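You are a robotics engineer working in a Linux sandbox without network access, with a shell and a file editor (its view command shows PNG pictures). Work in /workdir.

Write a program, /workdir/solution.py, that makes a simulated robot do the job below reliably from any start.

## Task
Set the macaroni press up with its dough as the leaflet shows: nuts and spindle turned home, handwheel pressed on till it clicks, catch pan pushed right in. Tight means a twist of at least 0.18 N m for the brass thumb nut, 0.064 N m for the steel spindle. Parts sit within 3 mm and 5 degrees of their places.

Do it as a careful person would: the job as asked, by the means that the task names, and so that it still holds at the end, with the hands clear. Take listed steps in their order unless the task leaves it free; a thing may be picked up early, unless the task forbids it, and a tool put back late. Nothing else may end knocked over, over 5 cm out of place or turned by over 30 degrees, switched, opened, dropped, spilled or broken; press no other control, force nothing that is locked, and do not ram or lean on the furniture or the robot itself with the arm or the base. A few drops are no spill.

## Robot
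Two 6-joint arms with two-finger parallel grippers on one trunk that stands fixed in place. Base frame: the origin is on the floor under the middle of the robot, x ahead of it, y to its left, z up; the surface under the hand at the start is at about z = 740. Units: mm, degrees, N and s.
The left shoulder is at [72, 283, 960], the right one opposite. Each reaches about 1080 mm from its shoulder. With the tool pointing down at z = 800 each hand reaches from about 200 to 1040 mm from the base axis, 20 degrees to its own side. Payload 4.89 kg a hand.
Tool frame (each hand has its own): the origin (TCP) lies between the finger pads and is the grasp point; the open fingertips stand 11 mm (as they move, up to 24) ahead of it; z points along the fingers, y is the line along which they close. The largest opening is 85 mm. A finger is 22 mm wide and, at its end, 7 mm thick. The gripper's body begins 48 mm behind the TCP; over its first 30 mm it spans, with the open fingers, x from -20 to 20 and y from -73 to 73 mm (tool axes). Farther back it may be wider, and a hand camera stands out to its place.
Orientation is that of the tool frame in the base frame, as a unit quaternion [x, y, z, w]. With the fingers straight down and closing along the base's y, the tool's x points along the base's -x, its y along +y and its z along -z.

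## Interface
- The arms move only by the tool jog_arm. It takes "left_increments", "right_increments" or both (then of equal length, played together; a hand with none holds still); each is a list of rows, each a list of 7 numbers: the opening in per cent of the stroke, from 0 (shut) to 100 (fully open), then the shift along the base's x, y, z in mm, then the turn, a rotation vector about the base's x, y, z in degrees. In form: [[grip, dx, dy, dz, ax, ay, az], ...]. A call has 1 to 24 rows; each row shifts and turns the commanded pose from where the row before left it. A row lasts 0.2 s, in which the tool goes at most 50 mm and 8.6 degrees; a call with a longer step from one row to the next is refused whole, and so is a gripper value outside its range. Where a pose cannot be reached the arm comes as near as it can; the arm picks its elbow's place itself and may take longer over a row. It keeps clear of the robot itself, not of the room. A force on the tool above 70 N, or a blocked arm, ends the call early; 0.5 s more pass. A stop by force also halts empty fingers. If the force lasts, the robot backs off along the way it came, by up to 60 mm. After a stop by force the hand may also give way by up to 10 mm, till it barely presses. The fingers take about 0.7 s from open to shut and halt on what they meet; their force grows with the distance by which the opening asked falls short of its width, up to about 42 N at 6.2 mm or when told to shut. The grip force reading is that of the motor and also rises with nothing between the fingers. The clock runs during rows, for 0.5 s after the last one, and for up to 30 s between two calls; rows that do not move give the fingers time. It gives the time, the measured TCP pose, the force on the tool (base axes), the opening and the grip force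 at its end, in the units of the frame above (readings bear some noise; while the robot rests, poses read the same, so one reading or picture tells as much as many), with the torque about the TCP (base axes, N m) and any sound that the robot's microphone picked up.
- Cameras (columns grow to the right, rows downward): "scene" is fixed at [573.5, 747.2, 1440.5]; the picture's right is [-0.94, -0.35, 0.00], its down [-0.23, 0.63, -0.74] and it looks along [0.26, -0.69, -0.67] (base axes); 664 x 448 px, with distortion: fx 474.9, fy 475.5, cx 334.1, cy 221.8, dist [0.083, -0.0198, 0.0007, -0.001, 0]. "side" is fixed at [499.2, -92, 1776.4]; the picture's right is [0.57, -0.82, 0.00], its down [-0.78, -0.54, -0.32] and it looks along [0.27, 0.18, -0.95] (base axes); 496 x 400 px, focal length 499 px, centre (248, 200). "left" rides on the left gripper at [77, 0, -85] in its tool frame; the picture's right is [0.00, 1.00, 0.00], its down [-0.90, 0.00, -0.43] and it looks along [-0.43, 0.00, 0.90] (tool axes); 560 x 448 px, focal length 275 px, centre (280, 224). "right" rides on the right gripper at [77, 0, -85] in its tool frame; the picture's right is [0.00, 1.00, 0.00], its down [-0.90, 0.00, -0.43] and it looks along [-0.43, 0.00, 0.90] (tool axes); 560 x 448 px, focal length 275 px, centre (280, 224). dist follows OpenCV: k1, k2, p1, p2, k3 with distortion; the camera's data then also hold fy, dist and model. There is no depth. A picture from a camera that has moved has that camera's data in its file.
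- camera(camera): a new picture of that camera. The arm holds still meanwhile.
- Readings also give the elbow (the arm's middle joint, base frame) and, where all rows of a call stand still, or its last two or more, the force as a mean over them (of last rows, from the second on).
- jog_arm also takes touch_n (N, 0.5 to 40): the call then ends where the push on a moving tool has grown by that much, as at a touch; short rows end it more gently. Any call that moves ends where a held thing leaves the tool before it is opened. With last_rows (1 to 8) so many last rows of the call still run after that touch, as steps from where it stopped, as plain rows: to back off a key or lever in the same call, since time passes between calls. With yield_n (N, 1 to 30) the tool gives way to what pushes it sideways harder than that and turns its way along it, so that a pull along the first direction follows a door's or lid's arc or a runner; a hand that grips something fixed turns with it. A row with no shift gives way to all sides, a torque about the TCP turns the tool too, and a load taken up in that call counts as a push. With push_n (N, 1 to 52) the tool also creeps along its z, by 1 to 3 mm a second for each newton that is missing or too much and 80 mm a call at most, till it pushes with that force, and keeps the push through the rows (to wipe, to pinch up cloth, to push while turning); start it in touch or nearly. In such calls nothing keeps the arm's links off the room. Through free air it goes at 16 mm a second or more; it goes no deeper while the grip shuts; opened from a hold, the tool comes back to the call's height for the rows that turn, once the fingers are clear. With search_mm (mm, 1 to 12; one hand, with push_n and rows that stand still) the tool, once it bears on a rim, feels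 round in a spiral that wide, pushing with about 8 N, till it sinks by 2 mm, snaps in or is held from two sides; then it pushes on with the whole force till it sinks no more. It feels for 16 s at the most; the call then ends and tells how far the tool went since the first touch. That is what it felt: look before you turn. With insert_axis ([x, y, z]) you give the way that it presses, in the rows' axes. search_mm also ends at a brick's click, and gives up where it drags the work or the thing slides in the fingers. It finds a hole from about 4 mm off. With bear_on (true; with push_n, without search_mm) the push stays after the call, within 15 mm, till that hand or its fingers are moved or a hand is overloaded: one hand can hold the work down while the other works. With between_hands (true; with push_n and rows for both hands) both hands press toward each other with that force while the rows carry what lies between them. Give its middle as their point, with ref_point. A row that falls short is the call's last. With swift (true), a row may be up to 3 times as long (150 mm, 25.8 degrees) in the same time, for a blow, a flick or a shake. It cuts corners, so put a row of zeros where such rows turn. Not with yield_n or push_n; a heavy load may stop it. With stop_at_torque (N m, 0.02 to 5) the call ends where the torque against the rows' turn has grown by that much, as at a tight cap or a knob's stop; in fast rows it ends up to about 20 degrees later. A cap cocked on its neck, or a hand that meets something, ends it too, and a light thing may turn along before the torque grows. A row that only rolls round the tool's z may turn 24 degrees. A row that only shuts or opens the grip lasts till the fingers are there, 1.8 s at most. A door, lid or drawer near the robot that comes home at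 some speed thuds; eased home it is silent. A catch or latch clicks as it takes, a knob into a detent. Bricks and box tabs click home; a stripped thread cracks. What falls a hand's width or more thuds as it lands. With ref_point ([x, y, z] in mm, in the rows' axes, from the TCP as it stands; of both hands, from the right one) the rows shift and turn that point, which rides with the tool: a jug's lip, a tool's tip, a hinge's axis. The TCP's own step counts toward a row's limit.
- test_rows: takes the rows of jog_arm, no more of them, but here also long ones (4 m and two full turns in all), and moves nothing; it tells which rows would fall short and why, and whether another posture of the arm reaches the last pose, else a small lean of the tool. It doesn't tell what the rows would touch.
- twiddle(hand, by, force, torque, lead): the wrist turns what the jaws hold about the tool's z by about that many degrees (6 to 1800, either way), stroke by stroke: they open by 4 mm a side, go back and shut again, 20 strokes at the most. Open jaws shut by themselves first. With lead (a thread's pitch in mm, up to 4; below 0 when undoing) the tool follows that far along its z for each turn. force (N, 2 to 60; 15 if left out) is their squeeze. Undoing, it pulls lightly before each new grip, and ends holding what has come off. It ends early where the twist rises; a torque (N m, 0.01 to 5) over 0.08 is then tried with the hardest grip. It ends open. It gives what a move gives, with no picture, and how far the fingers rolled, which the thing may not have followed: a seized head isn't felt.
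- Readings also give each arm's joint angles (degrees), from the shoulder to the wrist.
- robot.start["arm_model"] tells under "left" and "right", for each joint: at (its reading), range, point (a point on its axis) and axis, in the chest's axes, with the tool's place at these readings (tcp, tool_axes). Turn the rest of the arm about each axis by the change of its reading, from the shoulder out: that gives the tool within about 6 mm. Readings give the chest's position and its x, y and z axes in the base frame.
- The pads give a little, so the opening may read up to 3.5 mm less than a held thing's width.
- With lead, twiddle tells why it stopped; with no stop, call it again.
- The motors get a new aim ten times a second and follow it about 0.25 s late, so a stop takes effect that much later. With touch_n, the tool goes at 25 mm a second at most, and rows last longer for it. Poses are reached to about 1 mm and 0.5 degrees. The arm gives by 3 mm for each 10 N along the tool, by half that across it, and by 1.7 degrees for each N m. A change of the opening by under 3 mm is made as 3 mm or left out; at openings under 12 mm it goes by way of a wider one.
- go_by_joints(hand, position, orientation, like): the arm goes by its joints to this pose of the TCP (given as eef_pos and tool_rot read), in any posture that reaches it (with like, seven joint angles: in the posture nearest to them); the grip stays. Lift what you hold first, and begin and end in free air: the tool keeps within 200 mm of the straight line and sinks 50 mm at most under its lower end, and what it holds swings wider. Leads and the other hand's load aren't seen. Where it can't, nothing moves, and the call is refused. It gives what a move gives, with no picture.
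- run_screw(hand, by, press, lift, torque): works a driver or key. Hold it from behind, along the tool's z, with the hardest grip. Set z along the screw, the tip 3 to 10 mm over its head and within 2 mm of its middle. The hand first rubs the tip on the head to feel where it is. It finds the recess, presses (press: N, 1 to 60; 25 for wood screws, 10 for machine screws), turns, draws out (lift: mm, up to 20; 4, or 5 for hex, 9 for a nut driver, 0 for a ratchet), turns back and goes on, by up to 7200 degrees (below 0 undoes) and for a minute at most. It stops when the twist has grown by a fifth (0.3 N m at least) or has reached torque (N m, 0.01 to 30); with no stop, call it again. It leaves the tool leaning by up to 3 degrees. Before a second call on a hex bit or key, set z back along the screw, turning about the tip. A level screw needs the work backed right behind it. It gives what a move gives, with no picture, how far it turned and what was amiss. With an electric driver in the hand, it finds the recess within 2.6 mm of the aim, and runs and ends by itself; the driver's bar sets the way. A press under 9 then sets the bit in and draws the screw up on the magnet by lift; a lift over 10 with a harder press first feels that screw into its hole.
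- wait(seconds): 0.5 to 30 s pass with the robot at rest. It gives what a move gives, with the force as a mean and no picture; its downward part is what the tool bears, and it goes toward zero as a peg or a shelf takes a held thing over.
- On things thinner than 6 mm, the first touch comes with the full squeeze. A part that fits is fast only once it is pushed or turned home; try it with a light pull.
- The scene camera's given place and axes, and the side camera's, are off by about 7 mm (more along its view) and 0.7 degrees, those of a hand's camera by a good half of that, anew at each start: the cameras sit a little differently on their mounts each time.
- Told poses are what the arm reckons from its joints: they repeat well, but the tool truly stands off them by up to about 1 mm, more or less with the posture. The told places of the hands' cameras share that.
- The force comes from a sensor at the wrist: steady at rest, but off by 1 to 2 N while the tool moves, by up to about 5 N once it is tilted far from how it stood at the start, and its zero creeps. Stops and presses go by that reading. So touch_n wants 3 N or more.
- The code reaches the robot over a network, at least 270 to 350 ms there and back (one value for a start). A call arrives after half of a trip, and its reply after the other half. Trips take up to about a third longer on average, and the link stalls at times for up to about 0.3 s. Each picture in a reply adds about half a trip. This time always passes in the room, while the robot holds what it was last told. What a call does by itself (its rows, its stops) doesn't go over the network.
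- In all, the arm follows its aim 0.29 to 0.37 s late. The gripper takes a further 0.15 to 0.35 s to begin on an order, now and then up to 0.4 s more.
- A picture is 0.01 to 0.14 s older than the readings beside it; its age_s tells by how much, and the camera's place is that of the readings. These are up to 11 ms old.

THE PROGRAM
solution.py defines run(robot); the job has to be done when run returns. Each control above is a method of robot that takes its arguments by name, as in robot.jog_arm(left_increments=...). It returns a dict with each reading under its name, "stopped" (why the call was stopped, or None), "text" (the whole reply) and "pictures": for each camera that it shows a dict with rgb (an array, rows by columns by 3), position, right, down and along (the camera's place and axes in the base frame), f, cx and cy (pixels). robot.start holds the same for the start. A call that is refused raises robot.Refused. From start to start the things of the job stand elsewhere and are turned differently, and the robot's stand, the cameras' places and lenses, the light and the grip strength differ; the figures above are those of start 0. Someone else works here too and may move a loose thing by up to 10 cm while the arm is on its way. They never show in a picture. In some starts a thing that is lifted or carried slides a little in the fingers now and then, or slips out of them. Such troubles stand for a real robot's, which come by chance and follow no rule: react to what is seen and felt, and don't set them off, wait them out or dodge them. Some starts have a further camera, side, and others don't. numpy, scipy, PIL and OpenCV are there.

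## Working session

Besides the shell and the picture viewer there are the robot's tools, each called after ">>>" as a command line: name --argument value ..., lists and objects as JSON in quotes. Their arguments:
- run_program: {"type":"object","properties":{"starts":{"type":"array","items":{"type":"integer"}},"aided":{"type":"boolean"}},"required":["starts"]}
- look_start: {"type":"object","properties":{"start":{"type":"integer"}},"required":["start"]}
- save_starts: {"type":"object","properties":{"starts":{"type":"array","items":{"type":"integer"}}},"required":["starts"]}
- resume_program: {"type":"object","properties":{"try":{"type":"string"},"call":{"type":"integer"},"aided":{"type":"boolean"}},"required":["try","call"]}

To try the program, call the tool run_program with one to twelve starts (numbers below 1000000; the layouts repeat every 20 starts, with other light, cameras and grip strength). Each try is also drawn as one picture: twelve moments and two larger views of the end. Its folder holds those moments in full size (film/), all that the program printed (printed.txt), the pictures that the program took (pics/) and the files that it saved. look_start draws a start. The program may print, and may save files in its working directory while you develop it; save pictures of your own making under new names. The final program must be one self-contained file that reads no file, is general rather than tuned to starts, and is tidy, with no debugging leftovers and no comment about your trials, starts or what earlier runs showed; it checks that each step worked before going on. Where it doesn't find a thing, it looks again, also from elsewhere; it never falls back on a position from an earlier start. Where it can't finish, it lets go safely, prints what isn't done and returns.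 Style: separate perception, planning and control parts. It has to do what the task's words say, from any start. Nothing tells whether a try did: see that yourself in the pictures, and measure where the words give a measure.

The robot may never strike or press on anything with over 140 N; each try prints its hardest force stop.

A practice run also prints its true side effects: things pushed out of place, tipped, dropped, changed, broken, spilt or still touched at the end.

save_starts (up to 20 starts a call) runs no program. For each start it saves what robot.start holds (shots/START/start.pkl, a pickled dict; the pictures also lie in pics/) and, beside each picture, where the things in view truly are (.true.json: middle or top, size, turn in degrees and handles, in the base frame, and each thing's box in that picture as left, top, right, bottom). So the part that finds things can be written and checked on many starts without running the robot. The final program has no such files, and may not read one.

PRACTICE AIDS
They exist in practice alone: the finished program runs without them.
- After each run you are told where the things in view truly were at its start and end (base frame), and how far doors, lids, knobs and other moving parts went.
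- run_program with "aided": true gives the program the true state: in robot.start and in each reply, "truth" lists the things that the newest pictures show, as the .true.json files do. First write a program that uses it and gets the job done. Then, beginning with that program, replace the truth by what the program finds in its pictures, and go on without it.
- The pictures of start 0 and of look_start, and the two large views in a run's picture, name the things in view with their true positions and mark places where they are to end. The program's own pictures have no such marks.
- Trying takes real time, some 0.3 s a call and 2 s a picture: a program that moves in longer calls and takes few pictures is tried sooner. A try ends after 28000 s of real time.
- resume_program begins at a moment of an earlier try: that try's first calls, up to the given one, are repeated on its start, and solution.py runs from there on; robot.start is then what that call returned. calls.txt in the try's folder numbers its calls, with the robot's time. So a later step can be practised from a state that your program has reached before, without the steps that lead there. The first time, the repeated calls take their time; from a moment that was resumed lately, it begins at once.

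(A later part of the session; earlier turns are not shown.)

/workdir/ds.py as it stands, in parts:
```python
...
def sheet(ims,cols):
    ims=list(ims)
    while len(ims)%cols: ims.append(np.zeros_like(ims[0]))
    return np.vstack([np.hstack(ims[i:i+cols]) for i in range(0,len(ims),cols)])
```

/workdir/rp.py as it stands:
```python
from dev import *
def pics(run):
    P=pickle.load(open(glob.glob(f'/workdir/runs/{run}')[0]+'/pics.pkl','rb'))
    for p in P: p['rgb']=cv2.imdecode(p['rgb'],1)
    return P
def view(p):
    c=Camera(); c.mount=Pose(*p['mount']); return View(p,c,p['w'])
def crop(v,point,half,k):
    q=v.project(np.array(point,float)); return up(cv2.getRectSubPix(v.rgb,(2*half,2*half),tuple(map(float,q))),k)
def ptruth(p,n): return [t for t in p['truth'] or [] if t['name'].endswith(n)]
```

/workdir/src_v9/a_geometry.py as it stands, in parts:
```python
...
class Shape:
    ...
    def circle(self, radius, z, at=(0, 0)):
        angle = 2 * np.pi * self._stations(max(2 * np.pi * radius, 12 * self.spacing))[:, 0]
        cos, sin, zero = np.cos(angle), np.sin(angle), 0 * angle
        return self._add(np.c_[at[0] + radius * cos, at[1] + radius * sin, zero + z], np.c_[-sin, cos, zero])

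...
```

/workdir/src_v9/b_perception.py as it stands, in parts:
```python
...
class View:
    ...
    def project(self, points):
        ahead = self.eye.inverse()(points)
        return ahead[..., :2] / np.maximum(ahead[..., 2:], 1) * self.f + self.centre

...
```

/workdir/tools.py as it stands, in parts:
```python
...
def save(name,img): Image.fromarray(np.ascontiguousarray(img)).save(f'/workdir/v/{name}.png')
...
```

```bash
cd /workdir && ls runs/038_start319 runs/038_start319/film; cat runs/038_start319/printed.txt; grep "==" runs/038_start319/log.txt
```

```text
runs/038_start319:
calls.txt
film
film.png
log.txt
pics
pics.pkl
printed.txt
solution.py

runs/038_start319/film:
00_0s.png
01_44s.png
02_91s.png
03_119s.png
04_175s.png
05_252s.png
06_360s.png
07_500s.png
08_688s.png
09_810s.png
10_949s.png
11_1076s.png
plunger: it was moved
  33.6 == right side: done
  69.5 == left side: done
  69.5 == pan found: done
 121.3 == die: done
 168.6 == barrel: done
 229.2 == dough: done
 254.7 == dough centred: done
 271.3 == plunger: it was moved
 335.3 == plunger: done
 443.3 == bridge: done
 611.5 == nut: done
 782.4 == nut: done
 911.2 == spindle: done
 961.7 == handwheel: done
1068.0 == pan: done
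```

View /workdir/runs/038_start319/film.png

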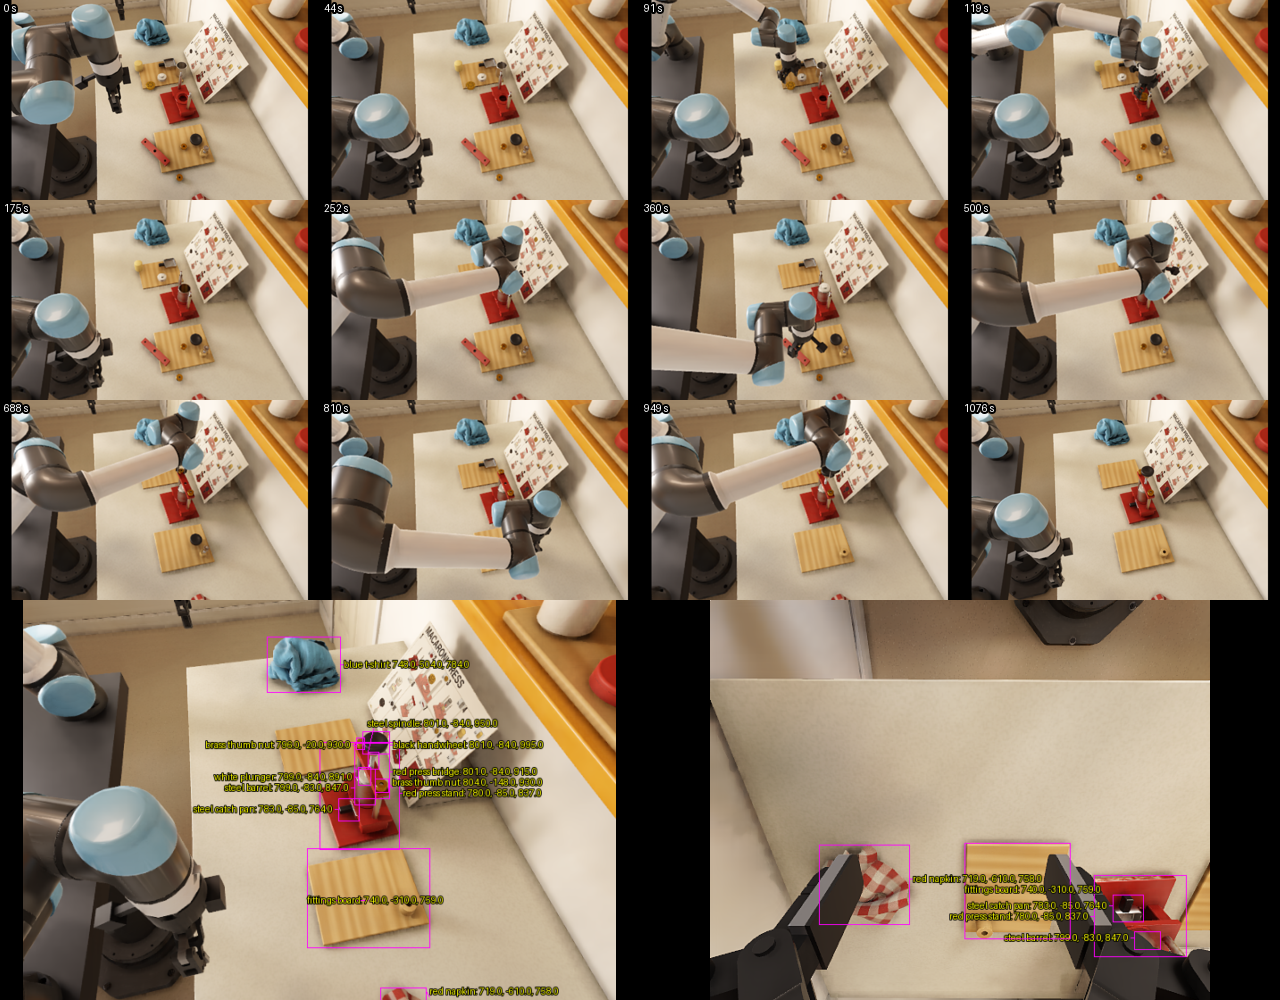

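>>> run_program --starts '[330,331,332,333,334,335,336,337,338,339]'

```text
start 330: the program ran to its end; ended at 1370 s after 517 calls; force stops 0; side effects: none; picture: runs/039_start330/film.png
truly, at the start (base frame, mm): red press stand middle [632.0, -85.0, 837.0], turned -180.0 degrees; brass macaroni die middle [605.0, 199.0, 757.0], turned -30.0 degrees; steel barrel middle [729.0, 84.0, 786.0], turned -92.0 degrees; pasta dough middle [468.0, 225.0, 764.0], turned 93.0 degrees; white plunger middle [646.0, 86.0, 763.0], turned -92.0 degrees; red press bridge middle [512.0, -241.0, 755.0], turned -33.0 degrees; steel catch pan middle [728.0, 234.0, 758.0], turned 71.0 degrees; brass thumb nut middle [663.0, -309.0, 757.0], turned -134.0 degrees; brass thumb nut middle [592.0, -382.0, 757.0], turned 167.0 degrees; steel spindle middle [720.0, -365.0, 792.0], turned -90.0 degrees; black handwheel middle [754.0, -231.0, 762.0], turned -117.0 degrees; fittings board middle [640.0, -310.0, 759.0], turned -90.0 degrees; dough board middle [646.0, 131.0, 744.0], turned -92.0 degrees; red napkin middle [619.0, -608.0, 758.0], its own corners [[614.0, -693.0, 741.0], [533.0, -575.0, 741.0], [562.0, -563.0, 741.0], [719.0, -575.0, 741.0]], 29% lying open; press leaflet middle [915.0, 123.0, 873.0], turned -91.0 degrees
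truly, at the end (base frame, mm): red press stand middle [632.0, -85.0, 837.0], turned -180.0 degrees; brass macaroni die middle [633.0, -105.0, 814.0], turned -46.0 degrees; steel barrel middle [632.0, -106.0, 847.0], turned -77.0 degrees; pasta dough middle [630.0, -105.0, 849.0], turned 173.0 degrees; white plunger middle [631.0, -105.0, 891.0], turned -107.0 degrees; red press bridge middle [632.0, -105.0, 915.0], turned 0.0 degrees; steel catch pan middle [632.0, -88.0, 764.0], turned -179.0 degrees; brass thumb nut middle [568.0, -105.0, 930.0], turned 24.0 degrees; brass thumb nut middle [696.0, -105.0, 930.0], turned -86.0 degrees; steel spindle middle [632.0, -105.0, 950.0], turned -141.0 degrees; black handwheel middle [632.0, -105.0, 995.0], turned -102.0 degrees; blue t-shirt middle [647.0, 505.0, 784.0], its own corners (two of the hem, then the upper outer ends) [[759.0, 508.0, 743.0], [645.0, 505.0, 741.0], [747.0, 576.0, 741.0], [723.0, 445.0, 741.0]], the middle of its top edge [524.0, 536.0, 743.0], 12% lying open; fittings board middle [640.0, -310.0, 759.0], turned -90.0 degrees; red napkin middle [619.0, -608.0, 758.0], its own corners [[614.0, -693.0, 741.0], [533.0, -575.0, 741.0], [562.0, -563.0, 741.0], [719.0, -575.0, 741.0]], 29% lying open
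dough: it gives way in the fingers
dough: it gives way in the fingers
dough: it gives way in the fingers

start 331: the program ran to its end; ended at 1247 s after 497 calls; force stops 0; side effects: none; picture: runs/039_start331/film.png
truly, at the start (base frame, mm): red press stand middle [681.0, -29.0, 837.0], turned 168.0 degrees; brass macaroni die middle [587.0, 138.0, 757.0], turned 140.0 degrees; steel barrel middle [775.0, 165.0, 786.0], turned -90.0 degrees; pasta dough middle [599.0, 366.0, 764.0], turned 5.0 degrees; white plunger middle [693.0, 142.0, 763.0], turned -143.0 degrees; red press bridge middle [598.0, -253.0, 756.0], turned -93.0 degrees; steel catch pan middle [747.0, 262.0, 759.0], turned -90.0 degrees; brass thumb nut middle [718.0, -205.0, 757.0], turned 70.0 degrees; brass thumb nut middle [685.0, -362.0, 750.0], turned -115.0 degrees; steel spindle middle [764.0, -317.0, 792.0], turned -93.0 degrees; black handwheel middle [808.0, -228.0, 762.0], turned 166.0 degrees; fittings board middle [688.0, -257.0, 759.0], turned -93.0 degrees; dough board middle [690.0, 210.0, 744.0], turned -90.0 degrees; red napkin middle [669.0, -559.0, 758.0], its own corners [[664.0, -644.0, 741.0], [582.0, -525.0, 741.0], [612.0, -513.0, 741.0], [768.0, -526.0, 741.0]], 29% lying open
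truly, at the end (base frame, mm): red press stand middle [681.0, -29.0, 837.0], turned 168.0 degrees; brass macaroni die middle [677.0, -49.0, 814.0], turned 144.0 degrees; steel barrel middle [678.0, -49.0, 847.0], turned -88.0 degrees; white plunger middle [677.0, -49.0, 891.0], turned -151.0 degrees; red press bridge middle [677.0, -49.0, 915.0], turned 168.0 degrees; steel catch pan middle [680.0, -31.0, 764.0], turned 169.0 degrees; brass thumb nut middle [739.0, -62.0, 930.0], turned -179.0 degrees; brass thumb nut middle [614.0, -35.0, 930.0], turned 15.0 degrees; steel spindle middle [677.0, -49.0, 950.0], turned -160.0 degrees; black handwheel middle [677.0, -49.0, 995.0], turned -175.0 degrees; red napkin middle [669.0, -559.0, 758.0], its own corners [[664.0, -644.0, 741.0], [582.0, -525.0, 741.0], [612.0, -513.0, 741.0], [768.0, -526.0, 741.0]], 29% lying open; fittings board middle [688.0, -257.0, 759.0], turned -93.0 degrees; dough board middle [690.0, 210.0, 744.0], turned -90.0 degrees
dough: it gives way in the fingers
dough: it gives way in the fingers
dough: it was moved

start 332: the program ran to its end; ended at 1219 s after 480 calls; force stops 0; side effects: none; picture: runs/039_start332/film.png
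truly, at the start (base frame, mm): red press stand middle [650.0, -37.0, 837.0], turned -158.0 degrees; brass macaroni die middle [615.0, 170.0, 757.0], turned -75.0 degrees; steel barrel middle [781.0, 166.0, 786.0], turned -145.0 degrees; pasta dough middle [578.0, 263.0, 776.0], turned -168.0 degrees; white plunger middle [690.0, 152.0, 763.0], turned -3.0 degrees; red press bridge middle [562.0, -208.0, 756.0], turned 9.0 degrees; steel catch pan middle [742.0, 307.0, 759.0], turned -109.0 degrees; brass thumb nut middle [709.0, -234.0, 757.0], turned -28.0 degrees; brass thumb nut middle [661.0, -341.0, 757.0], turned 111.0 degrees; steel spindle middle [762.0, -325.0, 792.0], turned -91.0 degrees; black handwheel middle [792.0, -242.0, 762.0], turned 13.0 degrees; fittings board middle [684.0, -268.0, 759.0], turned -91.0 degrees; dough board middle [686.0, 230.0, 744.0], turned -89.0 degrees; red napkin middle [669.0, -559.0, 758.0], its own corners [[664.0, -644.0, 741.0], [582.0, -525.0, 741.0], [612.0, -513.0, 741.0], [768.0, -526.0, 741.0]], 29% lying open; blue t-shirt middle [698.0, 554.0, 784.0], its own corners (two of the hem, then the upper outer ends) [[809.0, 558.0, 743.0], [695.0, 555.0, 741.0], [798.0, 625.0, 741.0], [773.0, 495.0, 741.0]], the middle of its top edge [575.0, 586.0, 743.0], 12% lying open; press leaflet middle [948.0, 161.0, 873.0], turned -87.0 degrees
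truly, at the end (base frame, mm): red press stand middle [650.0, -37.0, 837.0], turned -158.0 degrees; brass macaroni die middle [658.0, -55.0, 814.0], turned -65.0 degrees; steel barrel middle [659.0, -56.0, 847.0], turned -117.0 degrees; pasta dough middle [659.0, -53.0, 849.0], turned -91.0 degrees; white plunger middle [658.0, -55.0, 891.0], turned -10.0 degrees; red press bridge middle [658.0, -56.0, 915.0], turned 22.0 degrees; steel catch pan middle [650.0, -40.0, 764.0], turned -158.0 degrees; brass thumb nut middle [598.0, -79.0, 930.0], turned 95.0 degrees; brass thumb nut middle [717.0, -31.0, 930.0], turned -131.0 degrees; steel spindle middle [658.0, -55.0, 950.0], turned -118.0 degrees; black handwheel middle [658.0, -55.0, 995.0], turned 68.0 degrees; blue t-shirt middle [698.0, 554.0, 784.0], its own corners (two of the hem, then the upper outer ends) [[809.0, 558.0, 743.0], [695.0, 555.0, 741.0], [798.0, 625.0, 741.0], [773.0, 495.0, 741.0]], the middle of its top edge [575.0, 586.0, 743.0], 12% lying open; red napkin middle [669.0, -559.0, 758.0], its own corners [[664.0, -644.0, 741.0], [582.0, -525.0, 741.0], [612.0, -513.0, 741.0], [768.0, -526.0, 741.0]], 29% lying open; fittings board middle [684.0, -268.0, 759.0], turned -91.0 degrees; dough board middle [686.0, 230.0, 744.0], turned -89.0 degrees
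die: stopped in row 4 (left hand): the held thing left the tool; the commanded pose is now the measured one
dough: it gives way in the fingers
handwheel: stopped in row 12 (right hand): the held thing left the tool; the commanded pose is now the measured one

start 333: the program ran to its end; ended at 969 s after 386 calls; force stops 0; side effects: none; picture: runs/039_start333/film.png
truly, at the start (base frame, mm): red press stand middle [621.0, 33.0, 837.0], turned -168.0 degrees; brass macaroni die middle [548.0, 230.0, 757.0], turned -92.0 degrees; steel barrel middle [740.0, 226.0, 786.0], turned -64.0 degrees; pasta dough middle [531.0, 323.0, 776.0], turned -17.0 degrees; white plunger middle [622.0, 212.0, 763.0], turned 29.0 degrees; red press bridge middle [550.0, -210.0, 756.0], turned -90.0 degrees; steel catch pan middle [667.0, 351.0, 759.0], turned -133.0 degrees; brass thumb nut middle [637.0, -181.0, 757.0], turned 2.0 degrees; brass thumb nut middle [610.0, -340.0, 748.0], turned 52.0 degrees; steel spindle middle [720.0, -265.0, 792.0], turned -90.0 degrees; black handwheel middle [689.0, -116.0, 762.0], turned 76.0 degrees; dough board middle [629.0, 272.0, 744.0], turned -92.0 degrees; fittings board middle [640.0, -210.0, 759.0], turned -90.0 degrees; blue t-shirt middle [648.0, 604.0, 784.0], its own corners (two of the hem, then the upper outer ends) [[759.0, 608.0, 743.0], [645.0, 605.0, 741.0], [748.0, 675.0, 741.0], [723.0, 545.0, 741.0]], the middle of its top edge [525.0, 636.0, 743.0], 12% lying open; press leaflet middle [908.0, 208.0, 873.0], turned -93.0 degrees
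truly, at the end (base frame, mm): red press stand middle [620.0, 32.0, 837.0], turned -168.0 degrees; brass macaroni die middle [624.0, 13.0, 814.0], turned -65.0 degrees; steel barrel middle [624.0, 14.0, 847.0], turned -64.0 degrees; pasta dough middle [625.0, 12.0, 849.0], turned -35.0 degrees; white plunger middle [624.0, 13.0, 891.0], turned 11.0 degrees; red press bridge middle [625.0, 14.0, 915.0], turned -168.0 degrees; steel catch pan middle [622.0, 30.0, 764.0], turned -168.0 degrees; brass thumb nut middle [687.0, 26.0, 930.0], turned 100.0 degrees; brass thumb nut middle [562.0, 0.0, 930.0], turned 155.0 degrees; steel spindle middle [625.0, 14.0, 950.0], turned -132.0 degrees; black handwheel middle [625.0, 14.0, 995.0], turned 89.0 degrees; red napkin middle [619.0, -509.0, 758.0], its own corners [[614.0, -594.0, 741.0], [532.0, -475.0, 741.0], [562.0, -463.0, 741.0], [718.0, -476.0, 741.0]], 29% lying open; dough board middle [629.0, 272.0, 744.0], turned -92.0 degrees; fittings board middle [640.0, -210.0, 759.0], turned -90.0 degrees

start 334: the program ran to its end; ended at 1138 s after 445 calls; force stops 0; side effects: none; picture: runs/039_start334/film.png
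truly, at the start (base frame, mm): red press stand middle [644.0, 63.0, 837.0], turned -22.0 degrees; brass macaroni die middle [599.0, 246.0, 757.0], turned 163.0 degrees; steel barrel middle [802.0, 242.0, 786.0], turned -128.0 degrees; pasta dough middle [539.0, 453.0, 764.0], turned -146.0 degrees; white plunger middle [661.0, 368.0, 763.0], turned 60.0 degrees; red press bridge middle [600.0, -160.0, 756.0], turned -90.0 degrees; steel catch pan middle [781.0, 374.0, 759.0], turned -55.0 degrees; brass thumb nut middle [707.0, -97.0, 757.0], turned -120.0 degrees; brass thumb nut middle [617.0, -289.0, 748.0], turned -48.0 degrees; steel spindle middle [770.0, -215.0, 792.0], turned -90.0 degrees; black handwheel middle [801.0, -140.0, 762.0], turned -79.0 degrees; fittings board middle [690.0, -160.0, 759.0], turned -90.0 degrees; red napkin middle [669.0, -458.0, 758.0], its own corners [[664.0, -543.0, 741.0], [582.0, -425.0, 741.0], [612.0, -413.0, 741.0], [769.0, -425.0, 741.0]], 29% lying open; dough board middle [690.0, 310.0, 744.0], turned -90.0 degrees
truly, at the end (base frame, mm): red press stand middle [644.0, 63.0, 837.0], turned -22.0 degrees; brass macaroni die middle [652.0, 81.0, 814.0], turned -128.0 degrees; steel barrel middle [652.0, 81.0, 847.0], turned -146.0 degrees; pasta dough middle [651.0, 81.0, 849.0], turned -150.0 degrees; white plunger middle [651.0, 81.0, 891.0], turned 39.0 degrees; red press bridge middle [651.0, 81.0, 915.0], turned 158.0 degrees; steel catch pan middle [645.0, 65.0, 764.0], turned -23.0 degrees; brass thumb nut middle [592.0, 105.0, 930.0], turned 9.0 degrees; brass thumb nut middle [711.0, 57.0, 930.0], turned 125.0 degrees; steel spindle middle [651.0, 81.0, 950.0], turned -108.0 degrees; black handwheel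 middle [651.0, 81.0, 995.0], turned -56.0 degrees; red napkin middle [669.0, -458.0, 758.0], its own corners [[664.0, -543.0, 741.0], [582.0, -425.0, 741.0], [612.0, -413.0, 741.0], [769.0, -425.0, 741.0]], 29% lying open; dough board middle [690.0, 310.0, 744.0], turned -90.0 degrees; blue t-shirt middle [697.0, 655.0, 784.0], its own corners (two of the hem, then the upper outer ends) [[809.0, 658.0, 743.0], [695.0, 655.0, 741.0], [797.0, 726.0, 741.0], [773.0, 595.0, 741.0]], the middle of its top edge [574.0, 686.0, 743.0], 12% lying open
dough: it gives way in the fingers
plunger: stopped in row 5 (left hand): the held thing left the tool; the commanded pose is now the measured one

start 335: the program ran to its end; ended at 1059 s after 426 calls; force stops 0; side effects: none; picture: runs/039_start335/film.png
truly, at the start (base frame, mm): red press stand middle [600.0, -32.0, 837.0], turned -164.0 degrees; brass macaroni die middle [616.0, 135.0, 757.0], turned -78.0 degrees; steel barrel middle [788.0, 184.0, 786.0], turned 92.0 degrees; pasta dough middle [610.0, 244.0, 776.0], turned 22.0 degrees; white plunger middle [692.0, 165.0, 763.0], turned -90.0 degrees; red press bridge middle [562.0, -262.0, 755.0], turned 48.0 degrees; steel catch pan middle [730.0, 297.0, 759.0], turned -116.0 degrees; brass thumb nut middle [668.0, -200.0, 757.0], turned 12.0 degrees; brass thumb nut middle [691.0, -332.0, 757.0], turned 119.0 degrees; steel spindle middle [770.0, -315.0, 792.0], turned -90.0 degrees; black handwheel middle [766.0, -178.0, 762.0], turned -126.0 degrees; dough board middle [690.0, 210.0, 744.0], turned -90.0 degrees; fittings board middle [690.0, -260.0, 759.0], turned -90.0 degrees; blue t-shirt middle [697.0, 555.0, 784.0], its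 own corners (two of the hem, then the upper outer ends) [[809.0, 558.0, 743.0], [695.0, 555.0, 741.0], [797.0, 626.0, 741.0], [773.0, 495.0, 741.0]], the middle of its top edge [574.0, 586.0, 743.0], 12% lying open; press leaflet middle [953.0, 132.0, 873.0], turned -89.0 degrees; red napkin middle [669.0, -558.0, 758.0], its own corners [[664.0, -643.0, 741.0], [583.0, -525.0, 741.0], [612.0, -513.0, 741.0], [769.0, -525.0, 741.0]], 29% lying open
truly, at the end (base frame, mm): red press stand middle [600.0, -32.0, 837.0], turned -164.0 degrees; brass macaroni die middle [606.0, -50.0, 814.0], turned -76.0 degrees; steel barrel middle [606.0, -50.0, 847.0], turned 108.0 degrees; pasta dough middle [607.0, -51.0, 849.0], turned 100.0 degrees; white plunger middle [606.0, -51.0, 891.0], turned -89.0 degrees; red press bridge middle [604.0, -51.0, 915.0], turned 16.0 degrees; steel catch pan middle [600.0, -34.0, 764.0], turned -163.0 degrees; brass thumb nut middle [544.0, -68.0, 930.0], turned 130.0 degrees; brass thumb nut middle [667.0, -33.0, 930.0], turned 152.0 degrees; steel spindle middle [604.0, -51.0, 950.0], turned -126.0 degrees; black handwheel middle [604.0, -51.0, 995.0], turned -113.0 degrees; blue t-shirt middle [697.0, 555.0, 784.0], its own corners (two of the hem, then the upper outer ends) [[809.0, 558.0, 743.0], [695.0, 555.0, 741.0], [797.0, 626.0, 741.0], [773.0, 495.0, 741.0]], the middle of its top edge [574.0, 586.0, 743.0], 12% lying open; red napkin middle [669.0, -558.0, 758.0], its own corners [[664.0, -643.0, 741.0], [583.0, -525.0, 741.0], [612.0, -513.0, 741.0], [769.0, -525.0, 741.0]], 29% lying open; fittings board middle [690.0, -260.0, 759.0], turned -90.0 degrees; dough board middle [690.0, 210.0, 744.0], turned -90.0 degrees
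dough: it gives way in the fingers
nut: stopped in row 5 (right hand): the held thing left the tool; the commanded pose is now the measured one

start 336: the program ran to its end; ended at 960 s after 386 calls; force stops 0; side effects: none; picture: runs/039_start336/film.png
truly, at the start (base frame, mm): red press stand middle [554.0, 99.0, 837.0], turned 171.0 degrees; brass macaroni die middle [475.0, 253.0, 757.0], turned 64.0 degrees; steel barrel middle [685.0, 257.0, 786.0], turned -9.0 degrees; pasta dough middle [488.0, 400.0, 776.0], turned -46.0 degrees; white plunger middle [592.0, 265.0, 763.0], turned -90.0 degrees; red press bridge middle [464.0, -111.0, 755.0], turned 29.0 degrees; steel catch pan middle [636.0, 393.0, 759.0], turned 91.0 degrees; brass thumb nut middle [605.0, -68.0, 757.0], turned 137.0 degrees; brass thumb nut middle [558.0, -235.0, 757.0], turned 88.0 degrees; steel spindle middle [659.0, -217.0, 792.0], turned -97.0 degrees; black handwheel middle [633.0, -156.0, 762.0], turned -79.0 degrees; dough board middle [590.0, 310.0, 744.0], turned -90.0 degrees; press leaflet middle [868.0, 243.0, 873.0], turned -86.0 degrees; fittings board middle [585.0, -153.0, 759.0], turned -97.0 degrees; blue t-shirt middle [598.0, 654.0, 784.0], its own corners (two of the hem, then the upper outer ends) [[709.0, 658.0, 743.0], [595.0, 655.0, 741.0], [698.0, 725.0, 741.0], [673.0, 595.0, 741.0]], the middle of its top edge [475.0, 686.0, 743.0], 12% lying open; pasta board middle [810.0, -325.0, 1430.0], turned -90.0 degrees
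truly, at the end (base frame, mm): red press stand middle [553.0, 99.0, 837.0], turned 171.0 degrees; brass macaroni die middle [550.0, 79.0, 814.0], turned 84.0 degrees; steel barrel middle [549.0, 78.0, 847.0], turned -18.0 degrees; pasta dough middle [552.0, 79.0, 849.0], turned -70.0 degrees; white plunger middle [550.0, 79.0, 891.0], turned -114.0 degrees; red press bridge middle [551.0, 79.0, 915.0], turned -9.0 degrees; steel catch pan middle [554.0, 96.0, 764.0], turned 172.0 degrees; brass thumb nut middle [487.0, 89.0, 930.0], turned -86.0 degrees; brass thumb nut middle [614.0, 69.0, 930.0], turned -145.0 degrees; steel spindle middle [551.0, 79.0, 950.0], turned -88.0 degrees; black handwheel middle [551.0, 79.0, 995.0], turned -13.0 degrees; red napkin middle [569.0, -459.0, 758.0], its own corners [[564.0, -544.0, 741.0], [482.0, -425.0, 741.0], [512.0, -413.0, 741.0], [668.0, -426.0, 741.0]], 29% lying open; dough board middle [590.0, 310.0, 744.0], turned -90.0 degrees; blue t-shirt middle [598.0, 654.0, 784.0], its own corners (two of the hem, then the upper outer ends) [[709.0, 658.0, 743.0], [595.0, 655.0, 741.0], [698.0, 725.0, 741.0], [673.0, 595.0, 741.0]], the middle of its top edge [475.0, 686.0, 743.0], 12% lying open; fittings board middle [585.0, -153.0, 759.0], turned -97.0 degrees

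start 337: the program ran to its end; ended at 2460 s after 1036 calls; force stops 0; side effects: none; picture: runs/039_start337/film.png
truly, at the start (base frame, mm): red press stand middle [715.0, -30.0, 837.0], turned 12.0 degrees; brass macaroni die middle [573.0, 139.0, 757.0], turned -84.0 degrees; steel barrel middle [776.0, 157.0, 786.0], turned -91.0 degrees; pasta dough middle [603.0, 236.0, 776.0], turned -58.0 degrees; white plunger middle [693.0, 159.0, 763.0], turned -91.0 degrees; red press bridge middle [592.0, -254.0, 756.0], turned -94.0 degrees; steel catch pan middle [721.0, 304.0, 758.0], turned -7.0 degrees; brass thumb nut middle [691.0, -176.0, 757.0], turned 167.0 degrees; brass thumb nut middle [660.0, -343.0, 757.0], turned 177.0 degrees; steel spindle middle [758.0, -319.0, 792.0], turned -94.0 degrees; black handwheel middle [759.0, -259.0, 762.0], turned 79.0 degrees; fittings board middle [682.0, -259.0, 759.0], turned -94.0 degrees; red napkin middle [669.0, -559.0, 758.0], its own corners [[664.0, -644.0, 741.0], [582.0, -525.0, 741.0], [612.0, -513.0, 741.0], [768.0, -526.0, 741.0]], 29% lying open; dough board middle [692.0, 204.0, 744.0], turned -91.0 degrees; press leaflet middle [957.0, 129.0, 873.0], turned -89.0 degrees
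truly, at the end (base frame, mm): red press stand middle [715.0, -31.0, 837.0], turned 12.0 degrees; brass macaroni die middle [711.0, -11.0, 814.0], turned -41.0 degrees; steel barrel middle [711.0, -11.0, 847.0], turned -82.0 degrees; pasta dough middle [710.0, -11.0, 849.0], turned -97.0 degrees; white plunger middle [710.0, -10.0, 891.0], turned -97.0 degrees; red press bridge middle [711.0, -11.0, 915.0], turned 12.0 degrees; steel catch pan middle [727.0, -66.0, 764.0], turned 17.0 degrees; brass thumb nut middle [773.0, 2.0, 930.0], turned -83.0 degrees; brass thumb nut middle [648.0, -25.0, 930.0], turned 52.0 degrees; steel spindle middle [711.0, -11.0, 950.0], turned -133.0 degrees; black handwheel middle [1057.0, -176.0, 758.0], turned 134.0 degrees; blue t-shirt middle [698.0, 554.0, 784.0], its own corners (two of the hem, then the upper outer ends) [[809.0, 558.0, 743.0], [695.0, 555.0, 741.0], [798.0, 625.0, 741.0], [773.0, 495.0, 741.0]], the middle of its top edge [575.0, 586.0, 743.0], 12% lying open; red napkin middle [669.0, -559.0, 758.0], its own corners [[664.0, -644.0, 741.0], [582.0, -525.0, 741.0], [612.0, -513.0, 741.0], [768.0, -526.0, 741.0]], 29% lying open; fittings board middle [682.0, -259.0, 759.0], turned -94.0 degrees
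dough: stopped in row 19 (left hand): the held thing left the tool; the commanded pose is now the measured one
nut: it was moved
nut: stopped in row 7 (right hand): the held thing left the tool; the commanded pose is now the measured one
handwheel: stopped in row 16 (right hand): the held thing left the tool; the commanded pose is now the measured one
handwheel: it is not where it was
handwheel: it is not to be seen
handwheel: it is not to be seen
handwheel: it is not to be seen
handwheel: it is not to be seen
handwheel: it is not to be seen
handwheel: it is not to be seen
handwheel: it is not to be seen
handwheel: it is not to be seen
handwheel: it is not to be seen
handwheel: it is not to be seen
handwheel: it is not to be seen
handwheel: it is not to be seen
press: handwheel: given up
Not in place: handwheel, pan

start 338: the program ran to its end; ended at 1127 s after 465 calls; force stops 0; side effects: none; picture: runs/039_start338/film.png
truly, at the start (base frame, mm): red press stand middle [767.0, 15.0, 837.0], turned 13.0 degrees; brass macaroni die middle [631.0, 233.0, 757.0], turned -89.0 degrees; steel barrel middle [859.0, 157.0, 782.0], turned -2.0 degrees; pasta dough middle [632.0, 334.0, 776.0], turned -38.0 degrees; white plunger middle [706.0, 181.0, 763.0], turned -88.0 degrees; red press bridge middle [673.0, -217.0, 756.0], turned -85.0 degrees; steel catch pan middle [795.0, 279.0, 759.0], turned 52.0 degrees; brass thumb nut middle [769.0, -214.0, 757.0], turned 89.0 degrees; brass thumb nut middle [708.0, -337.0, 748.0], turned 86.0 degrees; steel spindle middle [821.0, -251.0, 792.0], turned -86.0 degrees; black handwheel middle [808.0, -152.0, 762.0], turned -86.0 degrees; dough board middle [740.0, 260.0, 744.0], turned -90.0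 degrees; press leaflet middle [1019.0, 236.0, 873.0], turned -90.0 degrees; fittings board middle [737.0, -202.0, 759.0], turned -86.0 degrees; blue t-shirt middle [748.0, 604.0, 784.0], its own corners (two of the hem, then the upper outer ends) [[859.0, 608.0, 743.0], [745.0, 605.0, 741.0], [848.0, 675.0, 741.0], [823.0, 545.0, 741.0]], the middle of its top edge [625.0, 636.0, 743.0], 12% lying open; red napkin middle [719.0, -509.0, 758.0], its own corners [[714.0, -594.0, 741.0], [632.0, -475.0, 741.0], [662.0, -463.0, 741.0], [818.0, -476.0, 741.0]], 29% lying open
truly, at the end (base frame, mm): red press stand middle [767.0, 15.0, 837.0], turned 13.0 degrees; brass macaroni die middle [763.0, 34.0, 814.0], turned -31.0 degrees; steel barrel middle [762.0, 34.0, 847.0], turned -5.0 degrees; pasta dough middle [764.0, 35.0, 849.0], turned -49.0 degrees; white plunger middle [762.0, 35.0, 891.0], turned -96.0 degrees; red press bridge middle [763.0, 35.0, 915.0], turned -167.0 degrees; steel catch pan middle [767.0, 18.0, 764.0], turned 12.0 degrees; brass thumb nut middle [700.0, 21.0, 930.0], turned -125.0 degrees; brass thumb nut middle [825.0, 49.0, 930.0], turned -171.0 degrees; steel spindle middle [763.0, 35.0, 950.0], turned -134.0 degrees; black handwheel middle [763.0, 35.0, 995.0], turned -71.0 degrees; red napkin middle [719.0, -509.0, 758.0], its own corners [[714.0, -594.0, 741.0], [632.0, -475.0, 741.0], [662.0, -463.0, 741.0], [818.0, -476.0, 741.0]], 29% lying open; blue t-shirt middle [748.0, 604.0, 784.0], its own corners (two of the hem, then the upper outer ends) [[859.0, 608.0, 743.0], [745.0, 605.0, 741.0], [848.0, 675.0, 741.0], [823.0, 545.0, 741.0]], the middle of its top edge [625.0, 636.0, 743.0], 12% lying open
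dough: it gives way in the fingers
dough: it slipped out

start 339: the program ran to its end; ended at 1044 s after 424 calls; force stops 0; side effects: none; picture: runs/039_start339/film.png
truly, at the start (base frame, mm): red press stand middle [780.0, -85.0, 837.0], turned -87.0 degrees; brass macaroni die middle [657.0, 71.0, 757.0], turned 96.0 degrees; steel barrel middle [848.0, 124.0, 786.0], turned -69.0 degrees; pasta dough middle [612.0, 217.0, 776.0], turned 67.0 degrees; white plunger middle [733.0, 116.0, 763.0], turned -89.0 degrees; red press bridge middle [610.0, -310.0, 755.0], turned 123.0 degrees; steel catch pan middle [786.0, 215.0, 759.0], turned -89.0 degrees; brass thumb nut middle [742.0, -317.0, 757.0], turned -145.0 degrees; brass thumb nut middle [689.0, -440.0, 748.0], turned 117.0 degrees; steel spindle middle [820.0, -365.0, 792.0], turned -90.0 degrees; black handwheel middle [805.0, -298.0, 762.0], turned 85.0 degrees; fittings board middle [740.0, -310.0, 759.0], turned -90.0 degrees; dough board middle [730.0, 161.0, 744.0], turned -89.0 degrees; red napkin middle [719.0, -609.0, 758.0], its own corners [[714.0, -694.0, 741.0], [632.0, -575.0, 741.0], [662.0, -563.0, 741.0], [818.0, -576.0, 741.0]], 29% lying open
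truly, at the end (base frame, mm): red press stand middle [780.0, -85.0, 837.0], turned -86.0 degrees; brass macaroni die middle [800.0, -84.0, 814.0], turned 103.0 degrees; steel barrel middle [801.0, -83.0, 847.0], turned -126.0 degrees; pasta dough middle [798.0, -85.0, 849.0], turned 87.0 degrees; white plunger middle [800.0, -83.0, 891.0], turned -74.0 degrees; red press bridge middle [799.0, -84.0, 915.0], turned -86.0 degrees; steel catch pan middle [782.0, -85.0, 764.0], turned -85.0 degrees; brass thumb nut middle [796.0, -20.0, 930.0], turned -17.0 degrees; brass thumb nut middle [804.0, -148.0, 930.0], turned -148.0 degrees; steel spindle middle [799.0, -84.0, 950.0], turned -112.0 degrees; black handwheel middle [799.0, -84.0, 995.0], turned 133.0 degrees; blue t-shirt middle [748.0, 504.0, 784.0], its own corners (two of the hem, then the upper outer ends) [[859.0, 508.0, 743.0], [745.0, 505.0, 741.0], [848.0, 575.0, 741.0], [823.0, 445.0, 741.0]], the middle of its top edge [625.0, 536.0, 743.0], 12% lying open; fittings board middle [740.0, -310.0, 759.0], turned -90.0 degrees; red napkin middle [719.0, -609.0, 758.0], its own corners [[714.0, -694.0, 741.0], [632.0, -575.0, 741.0], [662.0, -563.0, 741.0], [818.0, -576.0, 741.0]], 29% lying open
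plunger: it was moved
```

```bash
cd /workdir && grep -n "==" runs/039_start337/log.txt | head -30; n=$(grep -n "== spindle: done" runs/039_start337/log.txt | cut -d: -f1); sed -n "$n,$((n+75))p" runs/039_start337/log.txt | cut -c1-200 | sed 's/  */ /g'
```

```text
24:  33.7 == right side: done
45:  69.1 == left side: done
46:  69.1 == pan found: done
82: 124.3 == die: done
114: 168.3 == barrel: done
132: 200.3 == dough: stopped in row 19 (left hand): the held thing left the tool; the commanded pose is now the measured one
194: 292.8 == dough: done
199: 296.2 == dough centred: done
232: 341.7 == plunger: done
265: 395.3 == bridge: done
274: 410.0 == nut: it was moved
293: 443.0 == nut: stopped in row 7 (right hand): the held thing left the tool; the commanded pose is now the measured one
414: 650.5 == nut: done
542: 949.5 == nut: done
591:1060.0 == pan laid ready: done
664:1195.2 == spindle: done
679:1225.3 == handwheel: stopped in row 16 (right hand): the held thing left the tool; the commanded pose is now the measured one
711:1275.6 == handwheel: it is not where it was
770:1377.0 == handwheel: it is not to be seen
822:1466.3 == handwheel: it is not to be seen
882:1568.9 == handwheel: it is not to be seen
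934:1658.9 == handwheel: it is not to be seen
994:1761.8 == handwheel: it is not to be seen
1046:1852.6 == handwheel: it is not to be seen
1106:1954.4 == handwheel: it is not to be seen
1158:2044.2 == handwheel: it is not to be seen
1218:2147.5 == handwheel: it is not to be seen
1270:2237.9 == handwheel: it is not to be seen
1330:2340.9 == handwheel: it is not to be seen
1382:2430.7 == handwheel: it is not to be seen
1195.2 == spindle: done
1200.8 jog r n18 p[ 760.8 -260. 892.5] roll42 w85.1/85 ff0.0 F[1.3 0.2 1.4] Mz0.0 
1200.8 look #101 r [ 0.2 -0.3 0.3]
1205.0 jog r n13 p[ 760.7 -258.7 892.8] roll-38 w85.1/85 ff0.0 F[ 1.2 -0.4 1.8] Mz-0.01 
1205.0 look #102 r [ 0. -0.2 0. ]
1205.0 recognise handwheel [101, 102] 0.86 ev132 t0 [ 759.1 -259.6 762. ] []
1205.0 grasp 0.01 grip (0, 0, 20.5) lean 0 spare 20 [ 759.1 -259.6 779.7] y-123 t180.0
1210.6 jog r n10 p[ 759.1 -259.7 829.9] roll-55 w76.4/76 ff0.1 F[0.9 0.5 2.3] Mz-0.01 
1210.6 look #103 r [0.2 0. 0.4]
1214.8 jog r n13 {'touch_n': 5.0} p[ 759.1 -259.5 780.3] roll-55 w76.4/76 ff0.0 F[1.4 0.4 2.1] Mz-0.01 
1216.2 jog r n2 p[ 759.2 -259.5 780.4] roll-55 w76.4/76 ff0.1 F[1.3 0.4 2.1] Mz0.0 
1218.6 jog r n1 p[ 759.2 -259.5 780.6] roll-55 w55.5/0 ff35.6 F[1.5 0.7 2.3] Mz0.0 
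1220.9 jog r n6 p[ 759.3 -259.4 805. ] roll-55 w55.5/0 ff35.6 F[0.6 0.2 0.9] Mz-0.02 
1220.9 plan_seating 0.00 [ 0. 0. 244.] y135 t0.0
1225.3 jog r n24 p[ 731.8 -120.4 1054.9] roll-27 w0.0/0 ff0.0 F[1.3 0.6 1.3] Mz-0.01 stopped in row 16 (right hand): the held thing left the tool; the commanded pose is now the measured one thud
1225.3 == handwheel: stopped in row 16 (right hand): the held thing left the tool; the commanded pose is now the measured one
1226.7 jog r n2 p[ 732. -120.2 1054.8] roll-27 w0.0/0 ff20.5 F[1.2 0.2 1.2] Mz0.0 
1229.2 jog r n7 p[ 710.8 -11.7 1052.7] roll-18 w85.1/85 ff0.1 F[1.4 0. 1.8] Mz-0.01 
1229.2 look #104 r [ 0. -0.1 0.1]
1229.2 stand [710.8 -11.3 739.9] y12 t0.0 moved 0.2 [] 0.84
1229.2 on press handwheel None
1229.2 seat check handwheel inf []
1234.0 jog r n13 p[ 710.6 -11.6 1053.1] roll57 w85.1/85 ff0.1 F[0.7 0.1 1.9] Mz-0.01 
1234.0 look #105 r [ 0.1 -0.3 0.1]
1234.0 stand [710.9 -11.3 740. ] y12 t0.0 moved 0.1 [] 0.78
1234.0 on press handwheel None
1234.0 seat check handwheel inf []
1238.9 jog r n13 p[ 710.5 -11.6 1053.2] roll-13 w85.1/85 ff0.0 F[1.4 0.4 1.7] Mz0.0 
1238.9 look #106 r [ 0.1 0.1 -0. ]
1238.9 stand [710.8 -11.2 739.8] y12 t0.0 moved 0.1 [] 0.80
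1238.9 on press handwheel None
1238.9 seat check handwheel inf []
1244.2 jog r n15 p[ 732.2 -120.4 892.4] roll-27 w85.1/85 ff0.0 F[1.1 0.4 2.1] Mz0.0 
1244.2 look #107 r [ 0.2 -0. 0.2]
1248.4 jog r n13 p[ 732.1 -120.6 892.5] roll54 w85.1/85 ff0.1 F[1. 1. 1.5] Mz0.0 
1248.4 look #108 r [ 0.1 -0.5 -0.1]
1248.4 recognise handwheel [107, 108] 0.46 ev17 t82 [877.1 -95.4 779.2] []
1254.5 jog r n11 p[877.2 -95.4 892.3] roll53 w85.1/85 ff0.0 F[0.8 0. 1.9] Mz0.01 
1254.5 look #109 r [0.3 0.1 0.1]
1258.9 jog r n14 p[877.3 -95.6 892.5] roll-27 w85.1/85 ff0.1 F[0.9 0.1 1.3] Mz-0.01 
1258.9 look #110 r [0.1 0.1 0. ]
1258.9 recognise handwheel [109, 110] None []
1265.5 jog r n15 p[ 902.6 -125.5 892.2] roll-119 w85.1/85 ff0.0 F[1.2 0.9 1.4] Mz-0.01 
1265.5 look #111 r [-0.3 0.3 0.5]
1275.6 jog r n37 p[889.8 -69. 893. ] roll144 w85.1/85 ff0.1 F[ 1.3 -0.3 1.3] Mz0.0 
1275.6 look #112 r [-0.5 -0.5 -0.1]
1275.6 recognise handwheel [109, 110, 111, 112] None []
1275.6 == handwheel: it is not where it was
1281.4 jog r n2 p[889.8 -69. 892.9] roll144 w85.1/85 ff0.0 F[ 1.1 -0.2 1.3] Mz0.0 
1282.6 jog r n1 p[889.8 -69. 892.9] roll144 w85.1/85 ff0.1 F[1. 0. 1.5] Mz0.0 
1285.6 jog r n10 {'touch_n': 6} p[889.3 -68.8 923. ] roll144 w85.1/85 ff0.0 F[1.1 0.1 1.1] Mz0.0 
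1287.0 jog r n2 p[889.3 -68.8 922.5] roll144 w85.1/85 ff0.0 F[ 0.7 -0.1 1.2] Mz0.0 
1294.8 jog r n28 p[ 660.8 -341.6 1045.2] roll-5 w85.1/85 ff0.1 F[0.9 0.3 1.2] Mz0.0 
1294.8 look #113 r [ 0. -0.4 0. ]
1297.9 jog r n8 p[ 820.4 -311.3 1045.3] roll-2 w85.1/85 ff0.0 F[1. 0.5 1.6] Mz-0.01 
1297.9 look #114 r [ 0.4 -0.3 -0.1]
1301.1 jog r n8 p[ 741.1 -181. 1045. ] roll9 w85.1/85 ff0.2 F[ 1.2 -0.5 1.8] Mz0.0 
1301.1 look #115 r [ 0.3 -0.5 0. ]
1301.1 search handwheel [113, 114, 115] ['0.28 [ 721.6 -118.7 762.7] y60 t46.2', '0.27 [953.3 -97.8 744.9] y120 t49.2', '0.27 [937.8 -59.1 757.7] y-100 t54.5']
1301.1 search pan [113, 114, 115] ['0.29 [ 749.4 -148.8 752.8] y-168 t0.5', '0.28 [952.6 -59.4 745.8] y-65 t7.1', '0.27 [898.8 -58.8 735.1] y78 t3.2']
1308.1 jog r n8 p[ 710.3 -11.1 1052.3] roll22 w85.1/85 ff0.1 F[0.4 0.6 1.3] Mz0.0 
1308.1 look #116 r [ 0.1 -0.6 0.4]
1308.1 stand [710.7 -11.4 740. ] y12 t0.0 moved 0.2 [] 0.80
1308.1 on press handwheel None
1308.1 seat check handwheel inf []
1312.2 jog r n9 p[ 711.4 -11.4 1053.2] roll57 w85.1/85 ff0.1 F[0.4 0.5 1.4] Mz0.0 
1312.2 look #117 r [ 0.1 -0.4 0.4]
1312.2 stand [710.8 -11.3 740.1] y12 t0.0 moved 0.1 [] 0.80
1312.2 on press handwheel None
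1312.2 seat check handwheel inf []
1317.0 jog r n13 p[ 709.9 -11.5 1053. ] roll-13 w85.1/85 ff0.0 F[1.1 0.7 1.5] Mz-0.01 
1317.0 look #118 r [-0.1 -0.1 0.2]
1317.0 stand [710.7 -11.2 739.9] y12 t0.0 moved 0.2 [] 0.84
1317.0 on press handwheel None
1317.0 seat check handwheel inf []
1321.8 jog r n13 p[ 661.1 -341.3 1044.5] roll-5 w85.1/85 ff0.0 F[1.2 0.7 1.7] Mz0.0 
```

View /workdir/runs/039_start337/film.png

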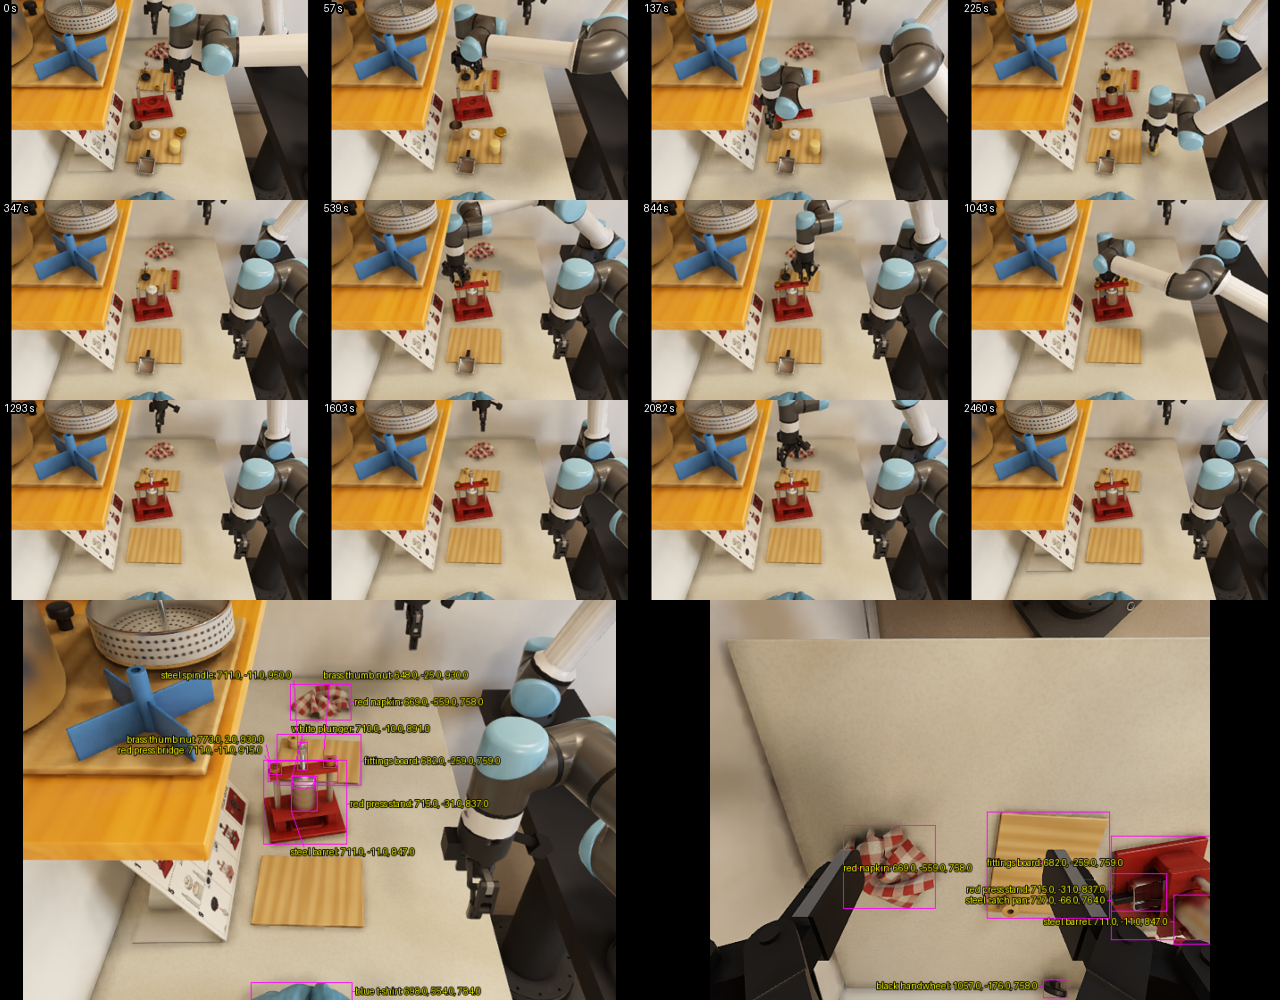

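```bash
cd /workdir && cat > t103.py <<'E'
from rp import *
ims=[]
for run,idx in (('039_start337',(114,110,109)),('039_start336',(6,)),('039_start338',(6,)),('039_start330',(5,))):
    P=pics(run)
    for i in idx:
        v=view(P[i]); im=v.rgb.copy()
        for x in range(950,1201,50):
            for y in (-450,-300):
                q=v.project(np.array([x,y+P[i]['stand'][0][1],740.])); cv2.circle(im,tuple(map(int,q)),1,(0,0,255) if x%100 else (255,0,0),-1)
        ims.append(im)
save('a',sheet(ims,3))
E
python t103.py
```

```text
(no output)
```

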